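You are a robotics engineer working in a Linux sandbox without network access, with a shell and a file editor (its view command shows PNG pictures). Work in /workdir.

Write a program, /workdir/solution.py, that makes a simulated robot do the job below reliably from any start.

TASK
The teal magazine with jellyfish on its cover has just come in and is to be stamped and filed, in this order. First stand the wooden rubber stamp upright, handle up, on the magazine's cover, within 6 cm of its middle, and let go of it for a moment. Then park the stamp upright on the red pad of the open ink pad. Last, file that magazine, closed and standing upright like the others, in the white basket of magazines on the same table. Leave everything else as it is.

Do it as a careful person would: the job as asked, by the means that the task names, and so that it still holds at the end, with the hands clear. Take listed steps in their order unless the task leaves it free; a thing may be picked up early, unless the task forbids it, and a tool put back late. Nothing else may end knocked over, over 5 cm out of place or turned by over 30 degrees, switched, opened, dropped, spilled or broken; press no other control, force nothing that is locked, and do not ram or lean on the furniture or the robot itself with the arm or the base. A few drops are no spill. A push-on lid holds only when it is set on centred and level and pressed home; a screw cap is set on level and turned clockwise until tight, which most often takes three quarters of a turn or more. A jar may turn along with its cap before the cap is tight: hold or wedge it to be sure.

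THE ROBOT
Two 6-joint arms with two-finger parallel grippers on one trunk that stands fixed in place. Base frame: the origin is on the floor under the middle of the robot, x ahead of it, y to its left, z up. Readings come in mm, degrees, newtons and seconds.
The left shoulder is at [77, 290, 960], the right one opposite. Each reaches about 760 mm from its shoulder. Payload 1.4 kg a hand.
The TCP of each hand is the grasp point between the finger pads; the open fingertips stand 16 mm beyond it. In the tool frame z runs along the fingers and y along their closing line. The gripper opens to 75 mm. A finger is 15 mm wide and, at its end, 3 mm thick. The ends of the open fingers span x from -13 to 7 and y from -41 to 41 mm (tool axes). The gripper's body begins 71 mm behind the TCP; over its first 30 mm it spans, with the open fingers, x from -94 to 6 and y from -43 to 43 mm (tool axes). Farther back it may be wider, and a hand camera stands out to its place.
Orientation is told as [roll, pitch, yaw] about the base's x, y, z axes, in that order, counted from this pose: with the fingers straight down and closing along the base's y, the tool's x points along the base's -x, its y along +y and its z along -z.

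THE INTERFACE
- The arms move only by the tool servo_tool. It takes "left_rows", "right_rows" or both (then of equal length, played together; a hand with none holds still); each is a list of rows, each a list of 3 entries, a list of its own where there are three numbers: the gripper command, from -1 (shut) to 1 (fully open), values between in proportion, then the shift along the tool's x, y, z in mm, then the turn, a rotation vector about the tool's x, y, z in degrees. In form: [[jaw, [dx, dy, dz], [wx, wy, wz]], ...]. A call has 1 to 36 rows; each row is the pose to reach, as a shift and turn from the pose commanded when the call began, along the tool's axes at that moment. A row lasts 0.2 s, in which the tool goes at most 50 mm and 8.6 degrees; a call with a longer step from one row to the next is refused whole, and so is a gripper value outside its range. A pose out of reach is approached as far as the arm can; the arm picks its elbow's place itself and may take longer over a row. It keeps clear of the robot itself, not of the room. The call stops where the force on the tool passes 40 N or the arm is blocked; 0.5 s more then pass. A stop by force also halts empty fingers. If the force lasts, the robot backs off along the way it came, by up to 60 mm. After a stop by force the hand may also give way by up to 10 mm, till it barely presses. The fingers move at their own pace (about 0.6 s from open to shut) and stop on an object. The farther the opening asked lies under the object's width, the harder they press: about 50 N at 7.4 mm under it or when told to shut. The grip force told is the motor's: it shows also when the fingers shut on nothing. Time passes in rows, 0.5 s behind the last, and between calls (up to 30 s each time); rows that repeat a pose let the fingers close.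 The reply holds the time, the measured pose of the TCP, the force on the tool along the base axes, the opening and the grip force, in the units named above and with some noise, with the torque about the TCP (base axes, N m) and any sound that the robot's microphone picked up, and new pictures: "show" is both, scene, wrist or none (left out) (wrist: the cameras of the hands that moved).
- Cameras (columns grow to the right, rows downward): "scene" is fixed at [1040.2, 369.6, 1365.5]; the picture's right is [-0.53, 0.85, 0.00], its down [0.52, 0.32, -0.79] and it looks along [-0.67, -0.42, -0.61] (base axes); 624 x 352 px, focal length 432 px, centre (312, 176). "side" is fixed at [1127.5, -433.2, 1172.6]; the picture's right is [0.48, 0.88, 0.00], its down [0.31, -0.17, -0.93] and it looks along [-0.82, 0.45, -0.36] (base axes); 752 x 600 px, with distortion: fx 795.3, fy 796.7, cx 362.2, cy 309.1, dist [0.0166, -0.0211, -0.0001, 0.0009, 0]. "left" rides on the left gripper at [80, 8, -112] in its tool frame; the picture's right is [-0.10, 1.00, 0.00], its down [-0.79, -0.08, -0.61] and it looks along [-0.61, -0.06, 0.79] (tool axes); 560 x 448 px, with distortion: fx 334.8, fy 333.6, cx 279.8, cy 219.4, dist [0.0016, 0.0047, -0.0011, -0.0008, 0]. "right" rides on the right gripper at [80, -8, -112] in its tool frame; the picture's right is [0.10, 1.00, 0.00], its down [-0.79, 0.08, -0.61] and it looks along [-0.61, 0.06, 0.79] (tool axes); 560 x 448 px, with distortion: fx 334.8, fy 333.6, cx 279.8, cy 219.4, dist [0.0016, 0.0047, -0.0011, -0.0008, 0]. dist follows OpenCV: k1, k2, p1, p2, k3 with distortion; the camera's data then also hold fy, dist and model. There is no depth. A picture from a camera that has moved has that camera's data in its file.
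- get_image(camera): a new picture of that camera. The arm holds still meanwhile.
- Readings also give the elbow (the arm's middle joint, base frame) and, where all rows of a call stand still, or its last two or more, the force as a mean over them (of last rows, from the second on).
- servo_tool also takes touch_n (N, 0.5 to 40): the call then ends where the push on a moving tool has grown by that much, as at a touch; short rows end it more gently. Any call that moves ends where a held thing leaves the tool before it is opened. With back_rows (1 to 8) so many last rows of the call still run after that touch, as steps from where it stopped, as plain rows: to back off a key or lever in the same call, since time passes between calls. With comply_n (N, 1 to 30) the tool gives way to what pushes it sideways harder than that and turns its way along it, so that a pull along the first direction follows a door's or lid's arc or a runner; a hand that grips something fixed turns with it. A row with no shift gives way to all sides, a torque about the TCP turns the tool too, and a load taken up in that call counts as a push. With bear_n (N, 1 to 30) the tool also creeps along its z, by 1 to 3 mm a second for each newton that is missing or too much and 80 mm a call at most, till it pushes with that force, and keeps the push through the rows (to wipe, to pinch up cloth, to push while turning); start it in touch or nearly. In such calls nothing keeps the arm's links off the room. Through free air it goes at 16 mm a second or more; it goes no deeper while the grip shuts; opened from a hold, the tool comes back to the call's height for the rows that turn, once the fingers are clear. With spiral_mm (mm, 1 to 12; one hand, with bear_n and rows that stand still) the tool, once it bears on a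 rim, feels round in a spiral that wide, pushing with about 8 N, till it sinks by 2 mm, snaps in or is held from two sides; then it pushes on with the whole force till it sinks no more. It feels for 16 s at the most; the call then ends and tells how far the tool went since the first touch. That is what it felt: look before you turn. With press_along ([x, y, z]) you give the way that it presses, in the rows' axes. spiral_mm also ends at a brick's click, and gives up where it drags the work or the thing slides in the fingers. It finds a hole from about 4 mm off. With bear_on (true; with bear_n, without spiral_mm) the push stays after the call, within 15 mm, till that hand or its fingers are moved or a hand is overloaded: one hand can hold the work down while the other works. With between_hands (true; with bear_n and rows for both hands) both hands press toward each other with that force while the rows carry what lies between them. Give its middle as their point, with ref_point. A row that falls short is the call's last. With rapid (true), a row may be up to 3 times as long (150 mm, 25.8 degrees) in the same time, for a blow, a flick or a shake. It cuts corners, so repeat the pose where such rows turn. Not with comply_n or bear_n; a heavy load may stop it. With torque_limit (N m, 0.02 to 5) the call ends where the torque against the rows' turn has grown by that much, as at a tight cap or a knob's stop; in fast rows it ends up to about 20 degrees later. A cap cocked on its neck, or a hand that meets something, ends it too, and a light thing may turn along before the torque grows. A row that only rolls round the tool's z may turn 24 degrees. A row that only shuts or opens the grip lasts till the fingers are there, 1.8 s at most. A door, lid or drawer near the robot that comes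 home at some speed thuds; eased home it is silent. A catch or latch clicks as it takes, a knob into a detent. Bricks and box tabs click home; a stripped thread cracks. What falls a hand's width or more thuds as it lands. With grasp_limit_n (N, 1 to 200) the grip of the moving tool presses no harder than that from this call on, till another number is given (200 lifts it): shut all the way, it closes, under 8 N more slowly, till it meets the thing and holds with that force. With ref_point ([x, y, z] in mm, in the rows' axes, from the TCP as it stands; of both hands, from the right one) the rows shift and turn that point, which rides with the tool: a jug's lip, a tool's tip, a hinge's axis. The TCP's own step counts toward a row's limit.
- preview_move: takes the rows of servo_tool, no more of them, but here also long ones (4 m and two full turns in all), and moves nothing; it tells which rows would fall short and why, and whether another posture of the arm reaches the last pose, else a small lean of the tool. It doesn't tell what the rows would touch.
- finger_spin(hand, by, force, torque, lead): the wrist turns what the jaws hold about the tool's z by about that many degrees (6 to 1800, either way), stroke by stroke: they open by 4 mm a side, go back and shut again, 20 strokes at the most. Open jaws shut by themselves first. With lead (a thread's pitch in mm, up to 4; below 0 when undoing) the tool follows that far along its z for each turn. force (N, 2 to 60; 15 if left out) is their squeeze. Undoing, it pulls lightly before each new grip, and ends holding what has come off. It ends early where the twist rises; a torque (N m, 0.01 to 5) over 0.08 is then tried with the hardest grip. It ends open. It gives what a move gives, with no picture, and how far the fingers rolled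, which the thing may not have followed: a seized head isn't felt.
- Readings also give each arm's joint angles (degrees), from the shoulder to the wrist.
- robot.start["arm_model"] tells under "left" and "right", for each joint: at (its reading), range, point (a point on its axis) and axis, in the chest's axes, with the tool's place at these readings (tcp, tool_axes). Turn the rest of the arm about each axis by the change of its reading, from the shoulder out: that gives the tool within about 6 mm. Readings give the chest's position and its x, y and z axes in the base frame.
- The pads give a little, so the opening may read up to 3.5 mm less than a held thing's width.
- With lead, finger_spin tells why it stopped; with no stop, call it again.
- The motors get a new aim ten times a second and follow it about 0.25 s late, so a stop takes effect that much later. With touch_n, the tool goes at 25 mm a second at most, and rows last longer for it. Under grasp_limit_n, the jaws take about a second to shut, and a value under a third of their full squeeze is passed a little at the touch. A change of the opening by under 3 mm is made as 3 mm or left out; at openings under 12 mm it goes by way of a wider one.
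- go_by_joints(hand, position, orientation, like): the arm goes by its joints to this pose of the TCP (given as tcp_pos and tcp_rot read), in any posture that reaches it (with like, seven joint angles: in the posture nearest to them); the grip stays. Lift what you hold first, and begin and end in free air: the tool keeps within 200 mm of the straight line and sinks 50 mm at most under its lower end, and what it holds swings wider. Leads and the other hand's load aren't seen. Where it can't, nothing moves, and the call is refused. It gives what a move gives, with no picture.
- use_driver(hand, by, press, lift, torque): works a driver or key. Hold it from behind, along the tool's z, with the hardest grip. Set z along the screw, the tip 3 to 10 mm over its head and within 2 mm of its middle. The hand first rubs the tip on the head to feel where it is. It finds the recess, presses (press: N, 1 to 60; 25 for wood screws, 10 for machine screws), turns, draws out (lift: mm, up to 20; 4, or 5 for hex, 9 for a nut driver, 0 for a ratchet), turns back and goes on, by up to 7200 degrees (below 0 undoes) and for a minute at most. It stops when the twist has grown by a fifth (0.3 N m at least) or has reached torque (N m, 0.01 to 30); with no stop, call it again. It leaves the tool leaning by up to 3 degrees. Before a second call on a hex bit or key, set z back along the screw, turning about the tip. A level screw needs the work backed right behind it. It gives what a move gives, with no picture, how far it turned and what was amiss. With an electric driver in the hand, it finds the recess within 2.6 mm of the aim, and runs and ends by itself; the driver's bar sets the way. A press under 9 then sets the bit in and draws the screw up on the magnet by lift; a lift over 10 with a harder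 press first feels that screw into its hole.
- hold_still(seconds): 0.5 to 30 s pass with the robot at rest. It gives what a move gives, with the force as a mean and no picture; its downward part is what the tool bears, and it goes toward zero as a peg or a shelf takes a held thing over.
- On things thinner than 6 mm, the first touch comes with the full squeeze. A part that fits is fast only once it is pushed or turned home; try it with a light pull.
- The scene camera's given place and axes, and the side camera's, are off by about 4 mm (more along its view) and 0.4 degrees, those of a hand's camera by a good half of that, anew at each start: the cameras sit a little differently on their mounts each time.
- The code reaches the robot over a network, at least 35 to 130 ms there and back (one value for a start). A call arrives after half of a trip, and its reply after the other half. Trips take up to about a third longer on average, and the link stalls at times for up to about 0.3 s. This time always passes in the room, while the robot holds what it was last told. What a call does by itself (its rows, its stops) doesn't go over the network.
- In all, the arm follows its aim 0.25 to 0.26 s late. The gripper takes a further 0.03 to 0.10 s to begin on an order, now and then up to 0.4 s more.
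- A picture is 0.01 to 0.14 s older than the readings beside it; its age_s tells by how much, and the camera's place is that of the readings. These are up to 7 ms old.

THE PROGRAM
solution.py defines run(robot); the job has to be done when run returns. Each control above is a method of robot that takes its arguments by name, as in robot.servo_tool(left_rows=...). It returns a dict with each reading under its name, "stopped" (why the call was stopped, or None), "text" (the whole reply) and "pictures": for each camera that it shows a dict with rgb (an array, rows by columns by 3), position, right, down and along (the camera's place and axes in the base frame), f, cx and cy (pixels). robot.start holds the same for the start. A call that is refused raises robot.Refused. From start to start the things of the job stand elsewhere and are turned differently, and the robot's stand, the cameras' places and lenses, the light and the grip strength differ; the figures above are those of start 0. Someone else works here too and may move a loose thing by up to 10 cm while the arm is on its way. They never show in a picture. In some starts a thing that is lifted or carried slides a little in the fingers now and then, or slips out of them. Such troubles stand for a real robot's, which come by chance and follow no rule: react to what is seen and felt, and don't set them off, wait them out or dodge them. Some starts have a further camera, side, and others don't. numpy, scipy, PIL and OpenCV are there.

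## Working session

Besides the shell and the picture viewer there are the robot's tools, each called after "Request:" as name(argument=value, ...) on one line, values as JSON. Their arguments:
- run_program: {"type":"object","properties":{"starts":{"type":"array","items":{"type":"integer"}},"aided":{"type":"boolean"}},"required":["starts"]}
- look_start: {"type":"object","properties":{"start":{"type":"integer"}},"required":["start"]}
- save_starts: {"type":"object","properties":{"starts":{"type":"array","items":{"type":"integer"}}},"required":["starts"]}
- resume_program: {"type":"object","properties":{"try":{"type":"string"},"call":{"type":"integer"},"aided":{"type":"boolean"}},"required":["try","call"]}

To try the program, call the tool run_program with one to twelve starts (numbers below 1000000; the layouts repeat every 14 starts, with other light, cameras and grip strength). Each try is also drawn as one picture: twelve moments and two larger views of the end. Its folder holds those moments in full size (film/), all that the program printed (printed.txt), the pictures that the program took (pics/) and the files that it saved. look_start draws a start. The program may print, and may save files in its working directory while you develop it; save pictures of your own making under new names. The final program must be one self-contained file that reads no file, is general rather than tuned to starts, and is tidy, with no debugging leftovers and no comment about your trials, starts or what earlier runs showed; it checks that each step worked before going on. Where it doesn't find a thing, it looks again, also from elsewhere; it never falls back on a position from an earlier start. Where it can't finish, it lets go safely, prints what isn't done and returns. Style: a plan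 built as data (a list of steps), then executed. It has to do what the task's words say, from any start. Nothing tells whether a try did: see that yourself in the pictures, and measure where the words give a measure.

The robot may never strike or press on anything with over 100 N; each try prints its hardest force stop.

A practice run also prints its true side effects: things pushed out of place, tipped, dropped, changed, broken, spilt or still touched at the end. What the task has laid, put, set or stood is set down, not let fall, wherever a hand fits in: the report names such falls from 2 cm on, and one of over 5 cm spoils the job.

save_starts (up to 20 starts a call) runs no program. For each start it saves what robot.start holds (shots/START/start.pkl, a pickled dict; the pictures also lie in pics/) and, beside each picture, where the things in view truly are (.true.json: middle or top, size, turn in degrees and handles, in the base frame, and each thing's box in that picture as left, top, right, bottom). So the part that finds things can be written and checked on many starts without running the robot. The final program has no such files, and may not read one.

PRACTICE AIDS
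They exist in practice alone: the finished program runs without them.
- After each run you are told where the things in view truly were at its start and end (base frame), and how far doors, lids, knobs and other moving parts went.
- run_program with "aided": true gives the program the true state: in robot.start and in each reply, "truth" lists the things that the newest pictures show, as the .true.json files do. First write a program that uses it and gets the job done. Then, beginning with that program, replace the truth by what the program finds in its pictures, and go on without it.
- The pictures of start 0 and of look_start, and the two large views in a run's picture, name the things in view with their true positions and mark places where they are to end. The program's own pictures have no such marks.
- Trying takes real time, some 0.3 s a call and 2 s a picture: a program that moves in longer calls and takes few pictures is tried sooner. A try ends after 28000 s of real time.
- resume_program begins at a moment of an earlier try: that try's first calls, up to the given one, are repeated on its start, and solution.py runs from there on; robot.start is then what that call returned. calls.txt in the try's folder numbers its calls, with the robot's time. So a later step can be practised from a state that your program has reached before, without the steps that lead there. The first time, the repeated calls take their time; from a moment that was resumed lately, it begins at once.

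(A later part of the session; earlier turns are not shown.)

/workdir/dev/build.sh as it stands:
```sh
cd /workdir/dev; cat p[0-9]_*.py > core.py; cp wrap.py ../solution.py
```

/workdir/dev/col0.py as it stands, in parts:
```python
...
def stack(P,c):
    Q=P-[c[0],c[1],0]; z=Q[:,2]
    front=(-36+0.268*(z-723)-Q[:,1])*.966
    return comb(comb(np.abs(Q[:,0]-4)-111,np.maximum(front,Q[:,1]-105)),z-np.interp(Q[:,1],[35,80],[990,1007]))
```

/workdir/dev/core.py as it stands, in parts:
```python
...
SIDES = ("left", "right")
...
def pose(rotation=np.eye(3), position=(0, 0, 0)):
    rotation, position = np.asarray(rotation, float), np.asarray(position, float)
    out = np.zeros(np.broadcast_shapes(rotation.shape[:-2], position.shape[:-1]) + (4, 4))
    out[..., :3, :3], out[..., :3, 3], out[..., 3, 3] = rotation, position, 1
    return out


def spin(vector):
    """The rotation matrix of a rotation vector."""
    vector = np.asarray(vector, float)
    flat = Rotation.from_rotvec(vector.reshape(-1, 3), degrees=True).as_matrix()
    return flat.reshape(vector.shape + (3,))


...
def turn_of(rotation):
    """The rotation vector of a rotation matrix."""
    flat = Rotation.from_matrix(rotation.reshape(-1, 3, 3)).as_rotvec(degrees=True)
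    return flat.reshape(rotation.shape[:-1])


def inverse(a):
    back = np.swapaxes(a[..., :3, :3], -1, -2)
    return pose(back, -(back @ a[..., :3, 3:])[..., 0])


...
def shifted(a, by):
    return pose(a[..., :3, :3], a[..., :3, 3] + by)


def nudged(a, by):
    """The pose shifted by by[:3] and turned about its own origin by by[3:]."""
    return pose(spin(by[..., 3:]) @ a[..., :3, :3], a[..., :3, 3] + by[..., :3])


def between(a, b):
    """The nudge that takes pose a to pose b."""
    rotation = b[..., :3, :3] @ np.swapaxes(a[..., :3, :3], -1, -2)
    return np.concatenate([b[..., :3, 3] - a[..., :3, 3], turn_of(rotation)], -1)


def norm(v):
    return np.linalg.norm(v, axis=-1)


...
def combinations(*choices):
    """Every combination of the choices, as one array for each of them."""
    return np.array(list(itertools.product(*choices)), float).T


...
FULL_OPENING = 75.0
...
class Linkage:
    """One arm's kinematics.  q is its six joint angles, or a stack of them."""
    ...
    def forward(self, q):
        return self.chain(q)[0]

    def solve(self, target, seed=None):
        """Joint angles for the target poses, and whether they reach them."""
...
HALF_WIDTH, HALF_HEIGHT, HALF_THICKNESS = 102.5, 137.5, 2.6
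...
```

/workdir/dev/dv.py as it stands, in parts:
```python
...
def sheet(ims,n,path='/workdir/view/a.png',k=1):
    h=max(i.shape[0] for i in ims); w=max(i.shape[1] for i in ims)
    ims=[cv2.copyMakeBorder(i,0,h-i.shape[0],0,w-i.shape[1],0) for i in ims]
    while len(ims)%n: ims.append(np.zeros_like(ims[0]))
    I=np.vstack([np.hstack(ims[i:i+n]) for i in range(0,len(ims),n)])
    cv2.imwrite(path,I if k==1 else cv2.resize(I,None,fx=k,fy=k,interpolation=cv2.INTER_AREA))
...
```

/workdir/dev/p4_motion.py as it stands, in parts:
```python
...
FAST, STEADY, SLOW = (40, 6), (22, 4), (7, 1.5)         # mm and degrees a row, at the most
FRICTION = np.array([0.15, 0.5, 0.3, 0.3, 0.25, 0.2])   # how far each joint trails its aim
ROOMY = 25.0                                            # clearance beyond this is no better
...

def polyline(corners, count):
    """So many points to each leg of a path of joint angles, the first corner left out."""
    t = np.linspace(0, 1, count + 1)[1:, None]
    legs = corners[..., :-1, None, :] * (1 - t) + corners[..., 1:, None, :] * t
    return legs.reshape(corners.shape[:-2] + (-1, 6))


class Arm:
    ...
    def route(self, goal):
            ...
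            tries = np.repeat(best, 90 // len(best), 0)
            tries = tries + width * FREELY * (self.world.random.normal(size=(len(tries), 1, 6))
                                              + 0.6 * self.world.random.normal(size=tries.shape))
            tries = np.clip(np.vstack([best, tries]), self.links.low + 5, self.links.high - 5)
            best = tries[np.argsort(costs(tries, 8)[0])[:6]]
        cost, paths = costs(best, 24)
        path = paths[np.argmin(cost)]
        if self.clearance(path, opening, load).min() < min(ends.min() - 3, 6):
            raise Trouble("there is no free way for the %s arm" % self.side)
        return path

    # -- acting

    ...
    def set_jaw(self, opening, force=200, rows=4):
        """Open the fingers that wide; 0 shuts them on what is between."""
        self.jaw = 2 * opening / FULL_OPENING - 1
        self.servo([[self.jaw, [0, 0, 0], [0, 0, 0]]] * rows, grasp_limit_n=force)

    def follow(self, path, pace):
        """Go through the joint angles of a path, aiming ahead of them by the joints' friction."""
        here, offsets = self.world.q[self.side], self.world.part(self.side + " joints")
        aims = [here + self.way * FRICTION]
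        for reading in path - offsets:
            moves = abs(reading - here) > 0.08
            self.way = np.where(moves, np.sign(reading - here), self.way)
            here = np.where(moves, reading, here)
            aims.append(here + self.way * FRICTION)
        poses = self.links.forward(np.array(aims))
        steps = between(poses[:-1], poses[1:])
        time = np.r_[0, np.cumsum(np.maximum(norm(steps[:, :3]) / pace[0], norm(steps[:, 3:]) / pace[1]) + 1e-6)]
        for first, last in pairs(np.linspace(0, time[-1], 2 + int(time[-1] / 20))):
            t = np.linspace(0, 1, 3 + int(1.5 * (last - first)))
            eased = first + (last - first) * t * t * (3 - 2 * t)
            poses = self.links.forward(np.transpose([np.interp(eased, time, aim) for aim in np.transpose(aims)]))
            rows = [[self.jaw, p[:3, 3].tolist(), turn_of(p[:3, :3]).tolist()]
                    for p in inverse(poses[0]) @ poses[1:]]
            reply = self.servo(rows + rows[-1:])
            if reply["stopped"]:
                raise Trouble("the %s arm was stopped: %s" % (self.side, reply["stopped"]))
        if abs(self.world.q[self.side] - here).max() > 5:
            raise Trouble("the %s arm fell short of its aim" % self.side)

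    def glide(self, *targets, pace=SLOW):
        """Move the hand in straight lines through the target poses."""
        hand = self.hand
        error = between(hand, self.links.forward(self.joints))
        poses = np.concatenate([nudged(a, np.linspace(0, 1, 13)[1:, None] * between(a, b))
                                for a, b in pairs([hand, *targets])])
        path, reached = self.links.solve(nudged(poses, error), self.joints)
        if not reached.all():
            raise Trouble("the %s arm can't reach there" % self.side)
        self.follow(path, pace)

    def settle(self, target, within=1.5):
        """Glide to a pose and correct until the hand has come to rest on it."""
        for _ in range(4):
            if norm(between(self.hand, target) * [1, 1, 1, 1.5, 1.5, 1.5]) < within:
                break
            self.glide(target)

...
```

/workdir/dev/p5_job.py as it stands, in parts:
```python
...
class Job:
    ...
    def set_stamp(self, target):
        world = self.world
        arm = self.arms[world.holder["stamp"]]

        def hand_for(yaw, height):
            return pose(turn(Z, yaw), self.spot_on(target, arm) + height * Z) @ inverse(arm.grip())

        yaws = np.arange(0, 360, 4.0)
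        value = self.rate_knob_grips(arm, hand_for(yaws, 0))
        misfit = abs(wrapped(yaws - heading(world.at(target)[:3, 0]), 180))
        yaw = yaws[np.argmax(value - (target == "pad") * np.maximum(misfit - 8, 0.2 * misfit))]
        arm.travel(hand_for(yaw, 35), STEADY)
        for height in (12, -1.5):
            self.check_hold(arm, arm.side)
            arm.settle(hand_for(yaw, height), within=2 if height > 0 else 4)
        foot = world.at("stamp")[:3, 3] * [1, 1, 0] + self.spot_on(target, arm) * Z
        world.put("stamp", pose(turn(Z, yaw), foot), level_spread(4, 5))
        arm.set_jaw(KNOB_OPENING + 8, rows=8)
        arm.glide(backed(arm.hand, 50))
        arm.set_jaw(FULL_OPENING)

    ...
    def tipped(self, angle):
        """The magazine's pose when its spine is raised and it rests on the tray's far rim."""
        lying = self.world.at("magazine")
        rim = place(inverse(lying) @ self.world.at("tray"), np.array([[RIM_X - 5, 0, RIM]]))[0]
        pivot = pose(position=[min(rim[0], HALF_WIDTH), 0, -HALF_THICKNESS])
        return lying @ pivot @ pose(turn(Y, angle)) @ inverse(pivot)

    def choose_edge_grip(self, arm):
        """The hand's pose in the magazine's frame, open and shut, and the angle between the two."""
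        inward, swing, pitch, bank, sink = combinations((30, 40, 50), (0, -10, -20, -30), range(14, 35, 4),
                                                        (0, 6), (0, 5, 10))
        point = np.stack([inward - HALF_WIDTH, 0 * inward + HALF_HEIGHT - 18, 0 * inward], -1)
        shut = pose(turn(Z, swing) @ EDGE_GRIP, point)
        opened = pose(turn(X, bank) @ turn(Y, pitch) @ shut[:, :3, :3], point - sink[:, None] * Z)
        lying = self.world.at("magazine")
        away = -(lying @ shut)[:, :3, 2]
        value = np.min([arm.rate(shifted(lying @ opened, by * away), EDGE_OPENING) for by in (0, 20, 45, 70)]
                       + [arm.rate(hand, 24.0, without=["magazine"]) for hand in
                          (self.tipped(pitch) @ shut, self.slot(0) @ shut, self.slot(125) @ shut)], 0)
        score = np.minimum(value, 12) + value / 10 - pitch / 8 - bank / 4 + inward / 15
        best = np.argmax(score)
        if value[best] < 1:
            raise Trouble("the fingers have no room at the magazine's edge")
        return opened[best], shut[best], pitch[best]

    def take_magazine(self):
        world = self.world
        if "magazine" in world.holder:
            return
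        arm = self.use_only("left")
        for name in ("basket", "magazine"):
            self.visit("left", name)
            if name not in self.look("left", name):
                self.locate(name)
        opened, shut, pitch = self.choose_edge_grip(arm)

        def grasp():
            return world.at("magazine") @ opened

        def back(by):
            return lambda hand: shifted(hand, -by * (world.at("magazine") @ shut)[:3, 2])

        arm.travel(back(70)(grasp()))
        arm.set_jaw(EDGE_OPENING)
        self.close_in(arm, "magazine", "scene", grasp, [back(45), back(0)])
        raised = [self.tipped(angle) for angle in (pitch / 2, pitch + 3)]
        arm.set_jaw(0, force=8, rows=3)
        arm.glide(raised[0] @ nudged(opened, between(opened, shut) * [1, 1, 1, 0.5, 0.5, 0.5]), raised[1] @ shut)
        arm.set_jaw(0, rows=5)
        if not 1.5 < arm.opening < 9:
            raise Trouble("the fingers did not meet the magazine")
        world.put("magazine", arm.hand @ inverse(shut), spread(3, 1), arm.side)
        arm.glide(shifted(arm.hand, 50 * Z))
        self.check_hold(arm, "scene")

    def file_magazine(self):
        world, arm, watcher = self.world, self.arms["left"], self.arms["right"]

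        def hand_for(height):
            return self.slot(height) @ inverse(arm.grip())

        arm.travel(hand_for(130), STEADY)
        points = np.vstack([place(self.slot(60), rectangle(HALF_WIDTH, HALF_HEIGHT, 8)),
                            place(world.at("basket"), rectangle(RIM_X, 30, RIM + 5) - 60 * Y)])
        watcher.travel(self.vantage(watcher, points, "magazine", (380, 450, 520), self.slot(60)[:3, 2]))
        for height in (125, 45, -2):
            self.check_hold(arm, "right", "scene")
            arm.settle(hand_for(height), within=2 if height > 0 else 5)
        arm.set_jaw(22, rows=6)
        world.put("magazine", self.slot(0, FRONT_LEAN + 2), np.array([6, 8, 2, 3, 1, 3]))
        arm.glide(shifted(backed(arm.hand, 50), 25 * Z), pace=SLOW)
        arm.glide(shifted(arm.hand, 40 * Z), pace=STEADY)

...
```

```bash
cd /workdir/dev
cat > t22.py <<'E'
import pickle,sys
from core import *
np.set_printoptions(precision=2,suppress=True,linewidth=170)
def load(r):
    st,C=pickle.load(open(f'../runs/{r}/calls.pkl','rb'))
    L={s:Linkage(st,s) for s in SIDES}; out=[]
    q={s:np.array(st[s+'_joint angles'])[L[s].used] for s in SIDES}
    cmd={s:L[s].forward(q[s]) for s in SIDES}; qc=dict(q)
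    for c in C:
        s=c['side']; rows=c['k'].get(s+'_rows')
        if rows is None: continue
        P=np.array([cmd[s]@pose(spin(r[2]),r[1]) for r in rows])
        Q=[qc[s]]
        for p in P: Q.append(L[s].solve(p,Q[-1])[0])
        cmd[s]=P[-1]; qm=np.array(c['q'])[L[s].used]
        out.append(dict(s=s,call=c['call'],Q=np.array(Q),qm=qm,q0=q[s],n=len(rows),F=c['F']))
        q[s]=qm; qc[s]=Q[-1]
    return out
if __name__=='__main__':
  for o in load(sys.argv[1]):
    if o['s']==sys.argv[2] and int(sys.argv[3])<=o['call']<=int(sys.argv[4]):
        print(o['call'],o['n'],'dcmd',o['Q'][-1]-o['Q'][0],'dq',o['qm']-o['q0'],'lag',o['Q'][-1]-o['qm'])
E
python3 t22.py 006_start1 left 55 90; python3 t22.py 006_start1 right 8 40
```

```text
55 21 dcmd [   0.07   52.94   20.41 -136.3    20.41    2.84] dq [  -0.1   51.6   20.7 -135.    20.4    3.7] lag [ 0.11  0.85  0.2  -1.4   0.23 -0.23]
56 4 dcmd [0. 0. 0. 0. 0. 0.] dq [-0.1  0.3  0.1 -1.1 -0.1 -0.3] lag [ 0.21  0.55  0.1  -0.3   0.33  0.07]
58 9 dcmd [-3.57  1.16 -5.44  3.23 -3.35 -1.22] dq [-3.2  1.4 -4.8  1.7 -2.7 -1.3] lag [-0.15  0.32 -0.54  1.23 -0.32  0.14]
59 6 dcmd [-0.   -1.27  0.68  0.78 -0.09 -0.  ] dq [ 0.  -0.1  0.   1.2 -0.3 -0.1] lag [-0.16 -0.85  0.13  0.81 -0.11  0.24]
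60 4 dcmd [-0.   -0.18  0.   -0.89  0.59  0.  ] dq [-0.1 -0.4  0.1  0.1  0.1  0. ] lag [-0.06 -0.64  0.04 -0.18  0.37  0.24]
62 13 dcmd [-4.64  3.5  -9.47  5.45 -4.87 -2.13] dq [-4.4  2.3 -9.1  4.8 -3.8 -1.8] lag [-0.3   0.56 -0.33  0.47 -0.69 -0.08]
63 5 dcmd [-0.35  0.17  0.79 -0.   -0.64 -0.36] dq [-0.6  0.4  0.3  0.3 -1.2 -0.3] lag [-0.04  0.33  0.16  0.16 -0.13 -0.14]
64 7 dcmd [ 0.62 -1.29  0.01 -0.78  1.14 -0.01] dq [ 0.2 -0.4  0.1 -0.1  0.4 -0.2] lag [ 0.38 -0.55  0.07 -0.51  0.61  0.05]
65 3 dcmd [0. 0. 0. 0. 0. 0.] dq [ 0.1 -0.3  0.  -3.2  0.6  0.1] lag [ 0.28 -0.25  0.07  2.69  0.01 -0.05]
66 15 dcmd [ -1.49 -13.13  -2.81  22.43  -2.6    1.67] dq [ -1.  -12.6  -2.6  22.4  -1.6   1.9] lag [-0.21 -0.78 -0.15  2.72 -0.99 -0.28]
67 5 dcmd [0. 0. 0. 0. 0. 0.] dq [-0.2 -0.5  0.   0.  -0.3  0.2] lag [-0.01 -0.28 -0.15  2.72 -0.69 -0.48]
68 13 dcmd [ 0.05 -9.28 -1.95 11.24  0.04  0.03] dq [ 0.  -8.2 -1.5 14.9 -0.3 -0.5] lag [ 0.04 -1.36 -0.59 -0.95 -0.35  0.04]
70 31 dcmd [-17.31 -38.08  -7.85  -4.13 -15.87 -32.06] dq [-17.  -38.3  -7.3  -1.7 -16.  -33.2] lag [-0.28 -1.14 -1.15 -3.37 -0.22  1.18]
71 31 dcmd [ -4.54 -20.67  24.2   18.14  -3.73 -61.84] dq [ -4.5 -21.   23.2  17.6  -3.6 -60.5] lag [-0.32 -0.81 -0.15 -2.84 -0.34 -0.15]
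75 8 dcmd [ 1.46  2.22 -0.89 -4.05  2.69 -2.01] dq [ 0.9  1.7  0.  -3.1  1.8 -1.9] lag [ 0.24 -0.29 -1.03 -3.79  0.54 -0.26]
76 6 dcmd [ 0.1  -1.45 -0.08 -0.52  0.8  -0.02] dq [ 0.4 -0.8 -0.2 -0.8  1.3 -0.5] lag [-0.06 -0.95 -0.92 -3.51  0.05  0.22]
77 7 dcmd [-0.37  1.46 -0.09  1.05 -0.82  0.93] dq [-0.2  0.9  0.   0.3 -0.4  0.3] lag [-0.23 -0.39 -1.   -2.76 -0.37  0.85]
78 5 dcmd [-0.02 -1.55  0.09 -0.07 -0.09  0.1 ] dq [ 0.  -1.  -0.1  0.4  0.   0.3] lag [-0.25 -0.94 -0.81 -3.23 -0.46  0.64]
81 22 dcmd [  2.57  12.11  14.41 -24.9    2.75  -1.06] dq [  2.3  11.2  13.7 -24.4   2.1  -0.4] lag [ 0.02 -0.04 -0.1  -3.73  0.19 -0.01]
82 6 dcmd [-0.38 -2.46  1.19  1.02 -0.    0.03] dq [-0.2 -1.6  1.2  0.   0.4  0. ] lag [-0.16 -0.9  -0.11 -2.7  -0.22  0.02]
83 5 dcmd [ 0.01  1.08 -0.04  0.51 -0.86 -0.01] dq [ 0.   0.2  0.2  0.9 -0.9  0. ] lag [-0.16 -0.02 -0.34 -3.1  -0.18  0.  ]
84 7 dcmd [-0.01 -1.16 -0.74 -0.91  0.92 -0.  ] dq [-0.2 -0.2 -0.1 -0.8  0.6 -0.2] lag [ 0.04 -0.98 -0.98 -3.21  0.14  0.2 ]
87 15 dcmd [  1.91  14.33   6.49 -19.25   1.44   0.71] dq [  1.7  13.6   5.5 -18.8   1.2   0.5] lag [ 0.24 -0.24  0.01 -3.66  0.38  0.41]
88 6 dcmd [0. 0. 0. 0. 0. 0.] dq [ 0.   0.   0.  -2.6  0.   0. ] lag [ 0.24 -0.24  0.01 -1.06  0.38  0.41]
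89 15 dcmd [  5.27 -24.66   5.05  19.08   5.26  -0.77] dq [  4.9 -24.6   4.3  18.    4.7  -0.1] lag [ 0.62 -0.3   0.76  0.02  0.95 -0.26]
90 6 dcmd [ 0.   -7.02 -8.39 14.81  0.   -0.01] dq [ 0.5 -7.5 -7.  14.9  0.8 -0.1] lag [ 0.12  0.18 -0.64 -0.07  0.15 -0.17]
9 8 dcmd [-1.58  4.1   0.31 -4.53 -0.91 -1.59] dq [-1.3  4.4  0.  -4.3 -0.4 -1.3] lag [-0.11  0.52  0.19 -0.27 -0.26  0.04]
11 8 dcmd [-1.04  4.29  0.26 -5.   -0.24 -0.9 ] dq [-1.2  4.3  0.2 -4.9 -0.3 -0.9] lag [ 0.06  0.51  0.25 -0.37 -0.2   0.04]
13 7 dcmd [0. 0. 0. 0. 0. 0.] dq [ 0.   0.1  0.1  0.  -0.1  0. ] lag [ 0.06  0.41  0.15 -0.37 -0.1   0.04]
14 12 dcmd [ 0.01 -6.07 -3.24  8.31  0.01  0.01] dq [ 0.  -4.6 -2.8  8.   0.   0. ] lag [ 0.07 -1.06 -0.29 -0.06 -0.09  0.05]
16 25 dcmd [  5.29  16.2  -53.38  58.16   2.3   -7.74] dq [  5.5  15.  -53.7  58.2   1.7  -7.2] lag [-0.14  0.14  0.03 -0.1   0.51 -0.5 ]
17 25 dcmd [-15.68  16.13 -22.49 -19.08  -5.72  -4.75] dq [-15.7  16.1 -22.5 -18.4  -5.   -5.7] lag [-0.12  0.17  0.04 -0.78 -0.21  0.45]
19 8 dcmd [-0.6   1.34  3.32 -3.69 -0.59 -0.75] dq [-0.5  0.8  3.5 -4.1 -0.3  0.1] lag [-0.23  0.71 -0.14 -0.37 -0.5  -0.39]
21 5 dcmd [-0.08  0.01  2.84 -2.56 -0.44 -0.55] dq [-0.1  0.3  2.5 -2.4 -0.5 -0.6] lag [-0.21  0.42  0.21 -0.53 -0.43 -0.34]
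22 8 dcmd [0. 0. 0. 0. 0. 0.] dq [-0.1  0.   0.   0.  -0.1  0. ] lag [-0.11  0.42  0.21 -0.53 -0.33 -0.34]
23 16 dcmd [ 1.1  -5.95 -2.23  7.28  0.78  1.16] dq [ 0.8 -5.1 -0.8  5.8  0.1  0.4] lag [ 0.19 -0.43 -1.23  0.95  0.35  0.42]
24 4 dcmd [0. 0. 0. 0. 0. 0.] dq [ 0.   0.2 -1.1  0.9  0.   0.2] lag [ 0.19 -0.63 -0.13  0.05  0.35  0.22]
26 6 dcmd [ 2.02 -1.18  4.72 -3.18  7.55 13.46] dq [ 2.  -0.8  4.3 -3.   7.6 13.1] lag [ 0.21 -1.01  0.3  -0.12  0.3   0.57]
27 4 dcmd [0. 0. 0. 0. 0. 0.] dq [ 0.  -0.2  0.2 -0.1  0.   0.3] lag [ 0.21 -0.81  0.1  -0.02  0.3   0.27]
29 9 dcmd [-1.17  4.31 -2.54 -1.43 -1.17 -1.15] dq [-0.8  3.  -2.3 -1.1 -0.3 -0.5] lag [-0.16  0.5  -0.15 -0.35 -0.57 -0.38]
30 5 dcmd [ 0.    0.33  0.98 -0.37 -0.26 -0.31] dq [ 0.   0.1  1.4 -1.  -0.4 -0.6] lag [-0.16  0.73 -0.56  0.28 -0.43 -0.1 ]
31 6 dcmd [-0.    0.01 -1.15  0.99  0.59  0.71] dq [ 0.   0.4 -1.3  1.1  0.   0.2] lag [-0.16  0.34 -0.41  0.17  0.16  0.41]
33 9 dcmd [-0.92  2.53  1.15 -4.18 -0.68 -1.12] dq [-1.   2.3  0.4 -3.5 -0.4 -0.5] lag [-0.08  0.57  0.33 -0.51 -0.13 -0.21]
34 4 dcmd [-0.    0.09  0.33 -0.26  0.69 -0.24] dq [ 0.  -0.1  0.7 -0.6  0.2 -0.1] lag [-0.08  0.75 -0.04 -0.17  0.36 -0.35]
36 7 dcmd [0. 0. 0. 0. 0. 0.] dq [0.  0.2 0.1 0.1 0.1 0. ] lag [-0.08  0.55 -0.14 -0.27  0.26 -0.35]
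37 11 dcmd [  0.     1.29 -10.98   9.68   0.     0.  ] dq [ 0.   1.5 -9.6  8.6  0.1 -0.1] lag [-0.08  0.35 -1.51  0.8   0.17 -0.25]
39 21 dcmd [-25.2  -34.9   54.53 -35.81 -32.83  -9.33] dq [-25.1 -33.7  52.6 -34.3 -33.   -9.6] lag [-0.17 -0.85  0.42 -0.7   0.34  0.03]
40 21 dcmd [-21.02 -10.74  37.88 -17.12  13.01 -33.67] dq [-21.2 -10.7  37.8 -17.1  13.1 -33.5] lag [ 0.01 -0.89  0.5  -0.73  0.25 -0.14]
```

```bash
cd /workdir/dev; sed -n '/choose_edge/,/file_magazine/p' ../runs/005_start0/log.txt | cut -c1-150; cat > t23.py <<'E'
import pickle,sys
from core import *
np.set_printoptions(precision=1,suppress=True,linewidth=150)
for r in sys.argv[1:]:
  O=pickle.load(open(f'../runs/{r}/obs.pkl','rb'))
  for i,o in enumerate(O):
    s=o['camera']
    if s in SIDES:
        w=pickle.loads(o['world']); p=o['pic']
        told=pose(spin(turn_of(np.transpose([p['right'],p['down'],p['along']]))),p['position'])@inverse(w.mount[s])
        print(i,s[0],between(w.told[s],told),p.get('age_s'),end=' | ')
print(p.keys())
E
python3 t23.py 006_start1
```

```text
[ 69 175.3] choose_edge_grip
[ 69 175.3]    -> ([-62.5, 119.5, 0.0], [9.7, 0.0, -2.4], [-2.4, 0.0, -9.7]) ([-62.5, 119.5, 0.0], [10.0, 0.0, 0.0], [0.0, 0.0, -10.0]) 14.0 0s
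[ 69 175.3]   route left room 14 1s
[ 70 183.5]   l 21 rows [475.0, 50.3, 938.6] w 74.9 g 0.1 F [0.3, 0.5, 1.9] 
[ 71 188.3]   l 21 rows [453.9, 50.5, 815.5] w 74.9 g 0.0 F [-1.8, 1.0, 2.4] 
[ 72 189.9]   l 4 rows [454.0, 50.2, 815.6] w 55.9 g 0.1 F [-1.6, 0.1, 3.1] 
[ 73 189.9] OBS21 left mag+71/0.72[-28,-1,0] bas+24/0.46 tra-15/0.20
[ 74 193.9]   l 8 rows [474.4, 54.3, 813.6] w 55.9 g 0.1 F [-3.0, 0.7, 3.2] 
[ 75 195.5]   l 5 rows [473.5, 53.2, 809.7] w 55.9 g 0.0 F [-0.8, 0.3, -2.9] 
[ 76 196.9]   l 4 rows [476.9, 52.1, 815.6] w 55.9 g 0.1 F [-1.5, -0.2, 1.0] 
[ 77 199.0]   l 7 rows [473.5, 54.2, 813.7] w 55.9 g 0.1 F [1.4, -0.2, 2.1] 
[ 77 199.0]   settled [-1.5, 1.2, 0.2, -0.1, -0.2, 0.5]
[ 78 199.0] OBS22 left mag+68/0.76[-28,-2,0] bas+23/0.39 tra-12/0.08
[ 79 203.9]   l 13 rows [519.5, 51.5, 812.3] w 55.9 g 0.1 F [-2.5, 0.9, 1.9] 
[ 80 205.3]   l 4 rows [520.8, 52.8, 811.9] w 55.9 g 0.1 F [0.6, -1.7, 1.0] 
[ 81 206.5]   l 3 rows [520.7, 53.0, 812.6] w 55.9 g 0.2 F [0.3, -0.9, 0.6] 
[ 81 206.5]   settled [0.4, 0.0, -0.7, -0.2, 0.1, -0.4]
[ 82 210.9]   l 3 rows [522.9, 52.4, 824.1] w 8.4 g 11.2 F [-1.1, 1.1, 0.7] 
[ 83 215.1]   l 15 rows [531.8, 51.8, 864.0] w 4.8 g 10.8 F [0.6, 0.3, -2.1] 
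[ 84 216.7]   l 5 rows [531.9, 52.1, 864.0] w 4.6 g 50.0 F [0.0, -0.9, -1.9] 
[ 85 220.1]   l 14 rows [527.1, 55.2, 890.7] w 4.6 g 49.7 F [0.1, -0.5, -3.7] 
[ 86 220.1] OBS23 scene mag+178/0.95[-3,-4,-2] bas+49/0.59 tra+44/0.84 pad-9/1.00 sta+60/1.00[-3,-4,0]
[ 86 220.1] file_magazine
1 r [ 0.  0.  0.  0. -0.  0.] 0.049 | 2 l [ 0.  0.  0. -0. -0.  0.] 0.031 | 3 r [ 0.1 -0.4 -0.2  0.  -0.1  0.1] 0.03 | 4 r [-0.1 -0.5  0.3 -0.  -0.1  0. ] 0.047 | 5 r [ 0.  -0.2  0.2  0.  -0.   0. ] 0.039 | 6 r [-0.2 -0.6  0.4  0.  -0.  -0. ] 0.037 | 7 r [-0.  -0.3  0.5 -0.  -0.  -0. ] 0.055 | 8 r [ 0.2 -0.4  0.4 -0.1 -0.1  0. ] 0.056 | 9 r [-0.1 -0.5  0.   0.  -0.  -0. ] 0.05 | 10 r [-0.1 -0.3  0.2  0.  -0.1 -0. ] 0.031 | 11 r [-0.1 -0.3  0.1 -0.  -0.1 -0. ] 0.05 | 12 r [ 0.1 -0.5  0.2  0.  -0.  -0. ] 0.033 | 13 r [-0.3 -0.3  0.1  0.  -0.  -0. ] 0.034 | 14 r [ 0.2 -0.3  0.4  0.  -0.1  0. ] 0.039 | 15 r [-0.1 -0.3  0.5 -0.1 -0.  -0. ] 0.044 | 16 r [ 0.1 -0.5  0.5 -0.  -0.1  0. ] 0.04 | 17 r [-0.  -0.4  0.2  0.  -0.1  0. ] 0.055 | 18 r [ 0.  -0.5 -0.   0.  -0.1  0. ] 0.048 | 19 l [-1.6  0.7  0.2  0.  -0.1  0. ] 0.022 | 20 l [-0.1 -0.1  0.9 -0.1 -0.1  0. ] 0.05 | 24 r [-1.  -0.7  0.1  0.  -0.1  0. ] 0.029 | 26 r [-1.1 -0.7  0.1  0.1 -0.1 -0. ] 0.045 | 28 r [-0.6 -0.5  0.5  0.  -0.1  0. ] 0.031 | 30 r [-0.8 -0.6  0.4 -0.  -0.1 -0.1] 0.038 | dict_keys(['position', 'right', 'down', 'along', 'f', 'cx', 'cy', 'fy', 'dist', 'model', 'age_s', 'rgb'])
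```

```bash
cd /workdir/dev; python3 - <<'E'
import re
p=open('p4_motion.py').read()
p=p.replace('''    def follow(self, path, pace):
        """Go through the joint angles of a path, aiming ahead of them by the joints' friction."""''','''    def follow(self, path, pace, opening=None):
        """Go through the joint angles of a path, aiming ahead of them by the joints' friction.
        The fingers go to the opening meanwhile, if one is given."""
        jaws = [self.jaw, self.jaw if opening is None else jaw_for(opening)]''')
p=p.replace('''            rows = [[self.jaw, p[:3, 3].tolist(), turn_of(p[:3, :3]).tolist()]
                    for p in inverse(poses[0]) @ poses[1:]]
''','''            rows = [[float(jaw), p[:3, 3].tolist(), turn_of(p[:3, :3]).tolist()]
                    for jaw, p in zip(np.interp(eased[1:], time[[0, -1]], jaws), inverse(poses[0]) @ poses[1:])]
            self.jaw = rows[-1][0]
''')
p=p.replace("self.jaw = 2 * opening / FULL_OPENING - 1","self.jaw = jaw_for(opening)")
p=p.replace('''def polyline(''','''def jaw_for(opening):
    return 2 * opening / FULL_OPENING - 1


def polyline(''')
p=p.replace("def glide(self, *targets, pace=SLOW):","def glide(self, *targets, pace=SLOW, opening=None):").replace('''% self.side)
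        self.follow(path, pace)

    def settle(self, target, within=1.5):''','''% self.side)
        self.follow(path, pace, opening)

    def settle(self, target, within=2.5):''').replace('''        for _ in range(4):
            if norm(between(self.hand, target)''','''        for _ in range(3):
            if norm(between(self.hand, target)''')
p=p.replace("FRICTION = np.array([0.15, 0.5, 0.3, 0.3, 0.25, 0.2])","FRICTION = np.array([0.15, 0.4, 0.2, 0.2, 0.2, 0.2])  ")
open('p4_motion.py','w').write(p)
p=open('p5_job.py').read()
p=p.replace('''        inward, swing, pitch, bank, sink = combinations((30, 40, 50), (0, -10, -20, -30), range(14, 35, 4),
                                                        (0, 6), (0, 5, 10))
        point = np.stack([inward - HALF_WIDTH, 0 * inward + HALF_HEIGHT - 18, 0 * inward], -1)''','''        inward, inset, swing, pitch, bank, sink = combinations(
            (30, 40, 50), (18, 24, 30), (0, -10, -20), range(14, 35, 4), (0, 6), (0, 5, 10))
        point = np.stack([inward - HALF_WIDTH, HALF_HEIGHT - inset, 0 * inward], -1)''')
p=p.replace("- bank / 4 + inward / 15","- bank / 4 + inward / 15 + inset / 4 - swing / 10")
p=p.replace('''        raised = [self.tipped(angle) for angle in (pitch / 2, pitch + 3)]
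        arm.set_jaw(0, force=8, rows=3)
        arm.glide(raised[0] @ nudged(opened, between(opened, shut) * [1, 1, 1, 0.5, 0.5, 0.5]), raised[1] @ shut)
        arm.set_jaw(0, rows=5)
''','''        lifting = nudged(opened, between(opened, shut) * [1, 1, 1, 0.5, 0.5, 0.5])
        arm.glide(self.tipped(pitch / 2) @ lifting, opening=30)
        arm.glide(shifted(self.tipped(pitch) @ shut, 12 * Z), opening=14)
        arm.set_jaw(0, rows=5)
''')
p=p.replace("within=2 if height > 0 else 4","within=3 if height > 0 else 4").replace("within=2 if height > 0 else 5","within=3 if height > 0 else 5")
open('p5_job.py','w').write(p)
E
sh build.sh; cat t16.py; export OPENBLAS_NUM_THREADS=1; time python3 t16.py | cut -c1-200
```

```text
from t4 import *
class R: pass
for s in range(14):
    r=R(); r.start=load(s); T=truth(s); j=Job(r); j.world=w=true_world(r.start,T); j.arms={k:Arm(r,w,k) for k in SIDES}; t0=time.time()
    arm,g=j.choose_knob_grip('magazine'); H=shifted(g,w.at('stamp')[:3,3]+KNOB*Z)
    o=f"{s} {arm.side[0]} tilt {180-lean(g):.0f} az {heading(g[:3,2]):.0f} incl {np.degrees(np.arcsin(g[2,1])):.0f} d {norm(g[:3,3]):.0f} v {j.rate_knob_grips(arm,H[None],without=['stamp'])[0]:.0f} {time.time()-t0:.0f}s"
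    w.forget('stamp'); t0=time.time()
    op,sh,p=j.choose_edge_grip(j.arms['left']); a=j.arms['left']
    print(o,'| mag',op[:3,3],f'swing {heading(sh[:3,2]):.0f} pitch {p}',a.rate(np.array([w.at("magazine")@op,j.slot(0)@sh,j.slot(125)@sh]),EDGE_OPENING),[a.rate(REST[a.side][None],75.)[0] for a in j.arms.values()],f'{time.time()-t0:.0f}s',flush=True)
0 r tilt 30 az 70 incl 0 d 0 v 25 4s | mag [-72.5 107.5  -5. ] swing 0 pitch 18.0 [11.82 -2.12 25.  ] [np.float64(25.0), np.float64(25.0)] 1s
1 r tilt 20 az 0 incl 0 d 5 v 4 4s | mag [-62.5 107.5   0. ] swing 0 pitch 18.0 [11.   -4.86 25.  ] [np.float64(25.0), np.float64(25.0)] 1s
2 r tilt 20 az -40 incl 0 d 0 v 25 4s | mag [-72.5 107.5   0. ] swing 0 pitch 18.0 [11.38 -2.12 25.  ] [np.float64(25.0), np.float64(25.0)] 1s
3 r tilt 25 az -40 incl 0 d 5 v 21 4s | mag [-62.5 107.5   0. ] swing 0 pitch 18.0 [11.   -4.86 25.  ] [np.float64(25.0), np.float64(25.0)] 1s
4 r tilt 20 az 80 incl 0 d 0 v 25 4s | mag [-62.5 107.5   0. ] swing 0 pitch 18.0 [11.   -4.86 25.  ] [np.float64(25.0), np.float64(25.0)] 1s
5 l tilt 40 az -30 incl 0 d 5 v 14 2s | mag [-72.5 107.5  -5. ] swing 0 pitch 18.0 [11.82 -2.12 25.  ] [np.float64(25.0), np.float64(25.0)] 1s
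6 r tilt 15 az 120 incl -5 d 0 v 17 4s | mag [-72.5 107.5   0. ] swing 0 pitch 18.0 [11.38 -2.12 25.  ] [np.float64(25.0), np.float64(25.0)] 1s
7 r tilt 35 az -20 incl 0 d 5 v 19 4s | mag [-62.5 107.5   0. ] swing 0 pitch 18.0 [11.   -4.86 25.  ] [np.float64(25.0), np.float64(25.0)] 1s
8 r tilt 40 az 70 incl 0 d 0 v 25 3s | mag [-62.5 107.5  -5. ] swing 0 pitch 22.0 [11.   -4.86 25.  ] [np.float64(25.0), np.float64(25.0)] 1s
9 r tilt 25 az 110 incl 0 d 0 v 25 4s | mag [-62.5 107.5  -5. ] swing 0 pitch 22.0 [11.   -4.86 25.  ] [np.float64(25.0), np.float64(25.0)] 1s
10 r tilt 25 az 90 incl 0 d 0 v 11 3s | mag [-72.5 107.5   0. ] swing 0 pitch 18.0 [11.38 -2.12 25.  ] [np.float64(25.0), np.float64(25.0)] 1s
11 r tilt 35 az 20 incl 0 d 0 v 25 3s | mag [-72.5 107.5  -5. ] swing 0 pitch 18.0 [11.82 -2.12 25.  ] [np.float64(25.0), np.float64(25.0)] 1s
12 r tilt 35 az 0 incl 0 d 5 v 15 3s | mag [-72.5 107.5  -5. ] swing 0 pitch 18.0 [11.82 -2.12 25.  ] [np.float64(25.0), np.float64(25.0)] 1s
13 r tilt 25 az 10 incl 0 d 0 v 25 4s | mag [-62.5 107.5  -5. ] swing 0 pitch 22.0 [11.   -4.86 25.  ] [np.float64(25.0), np.float64(25.0)] 1s
real	1m3.911s
user	1m1.448s
sys	0m1.896s
```

```bash
cd /workdir/dev; cat > brief.sh <<'E'
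# brief.sh RUN START : log without the plain motion lines
d=$(ls -d /workdir/runs/$(printf %03d $1)_start${2:-*}); for x in $d; do echo "== $x"; grep -v -E 'rows .*\] *$|route|choose_|settled' $x/log.txt | sed 's/, /,/g' | cut -c1-${W:-150}; done
E
cat > show.py <<'E'
import sys,glob
from dv import *
d=glob.glob(f'/workdir/runs/{int(sys.argv[1]):03d}_start{sys.argv[2]}')[0]
ims=[]
for a in sys.argv[3:]:
    I=cv2.imread(f'{d}/obs{int(a):02d}.jpg'); 
    if I.shape[1]>560: I=cv2.resize(I,(560,316))
    I=I[:370].copy(); cv2.putText(I,a,(5,20),0,.7,(255,255,255),2); ims.append(I)
sheet(ims,2)
E
```

```text
(no output)
```

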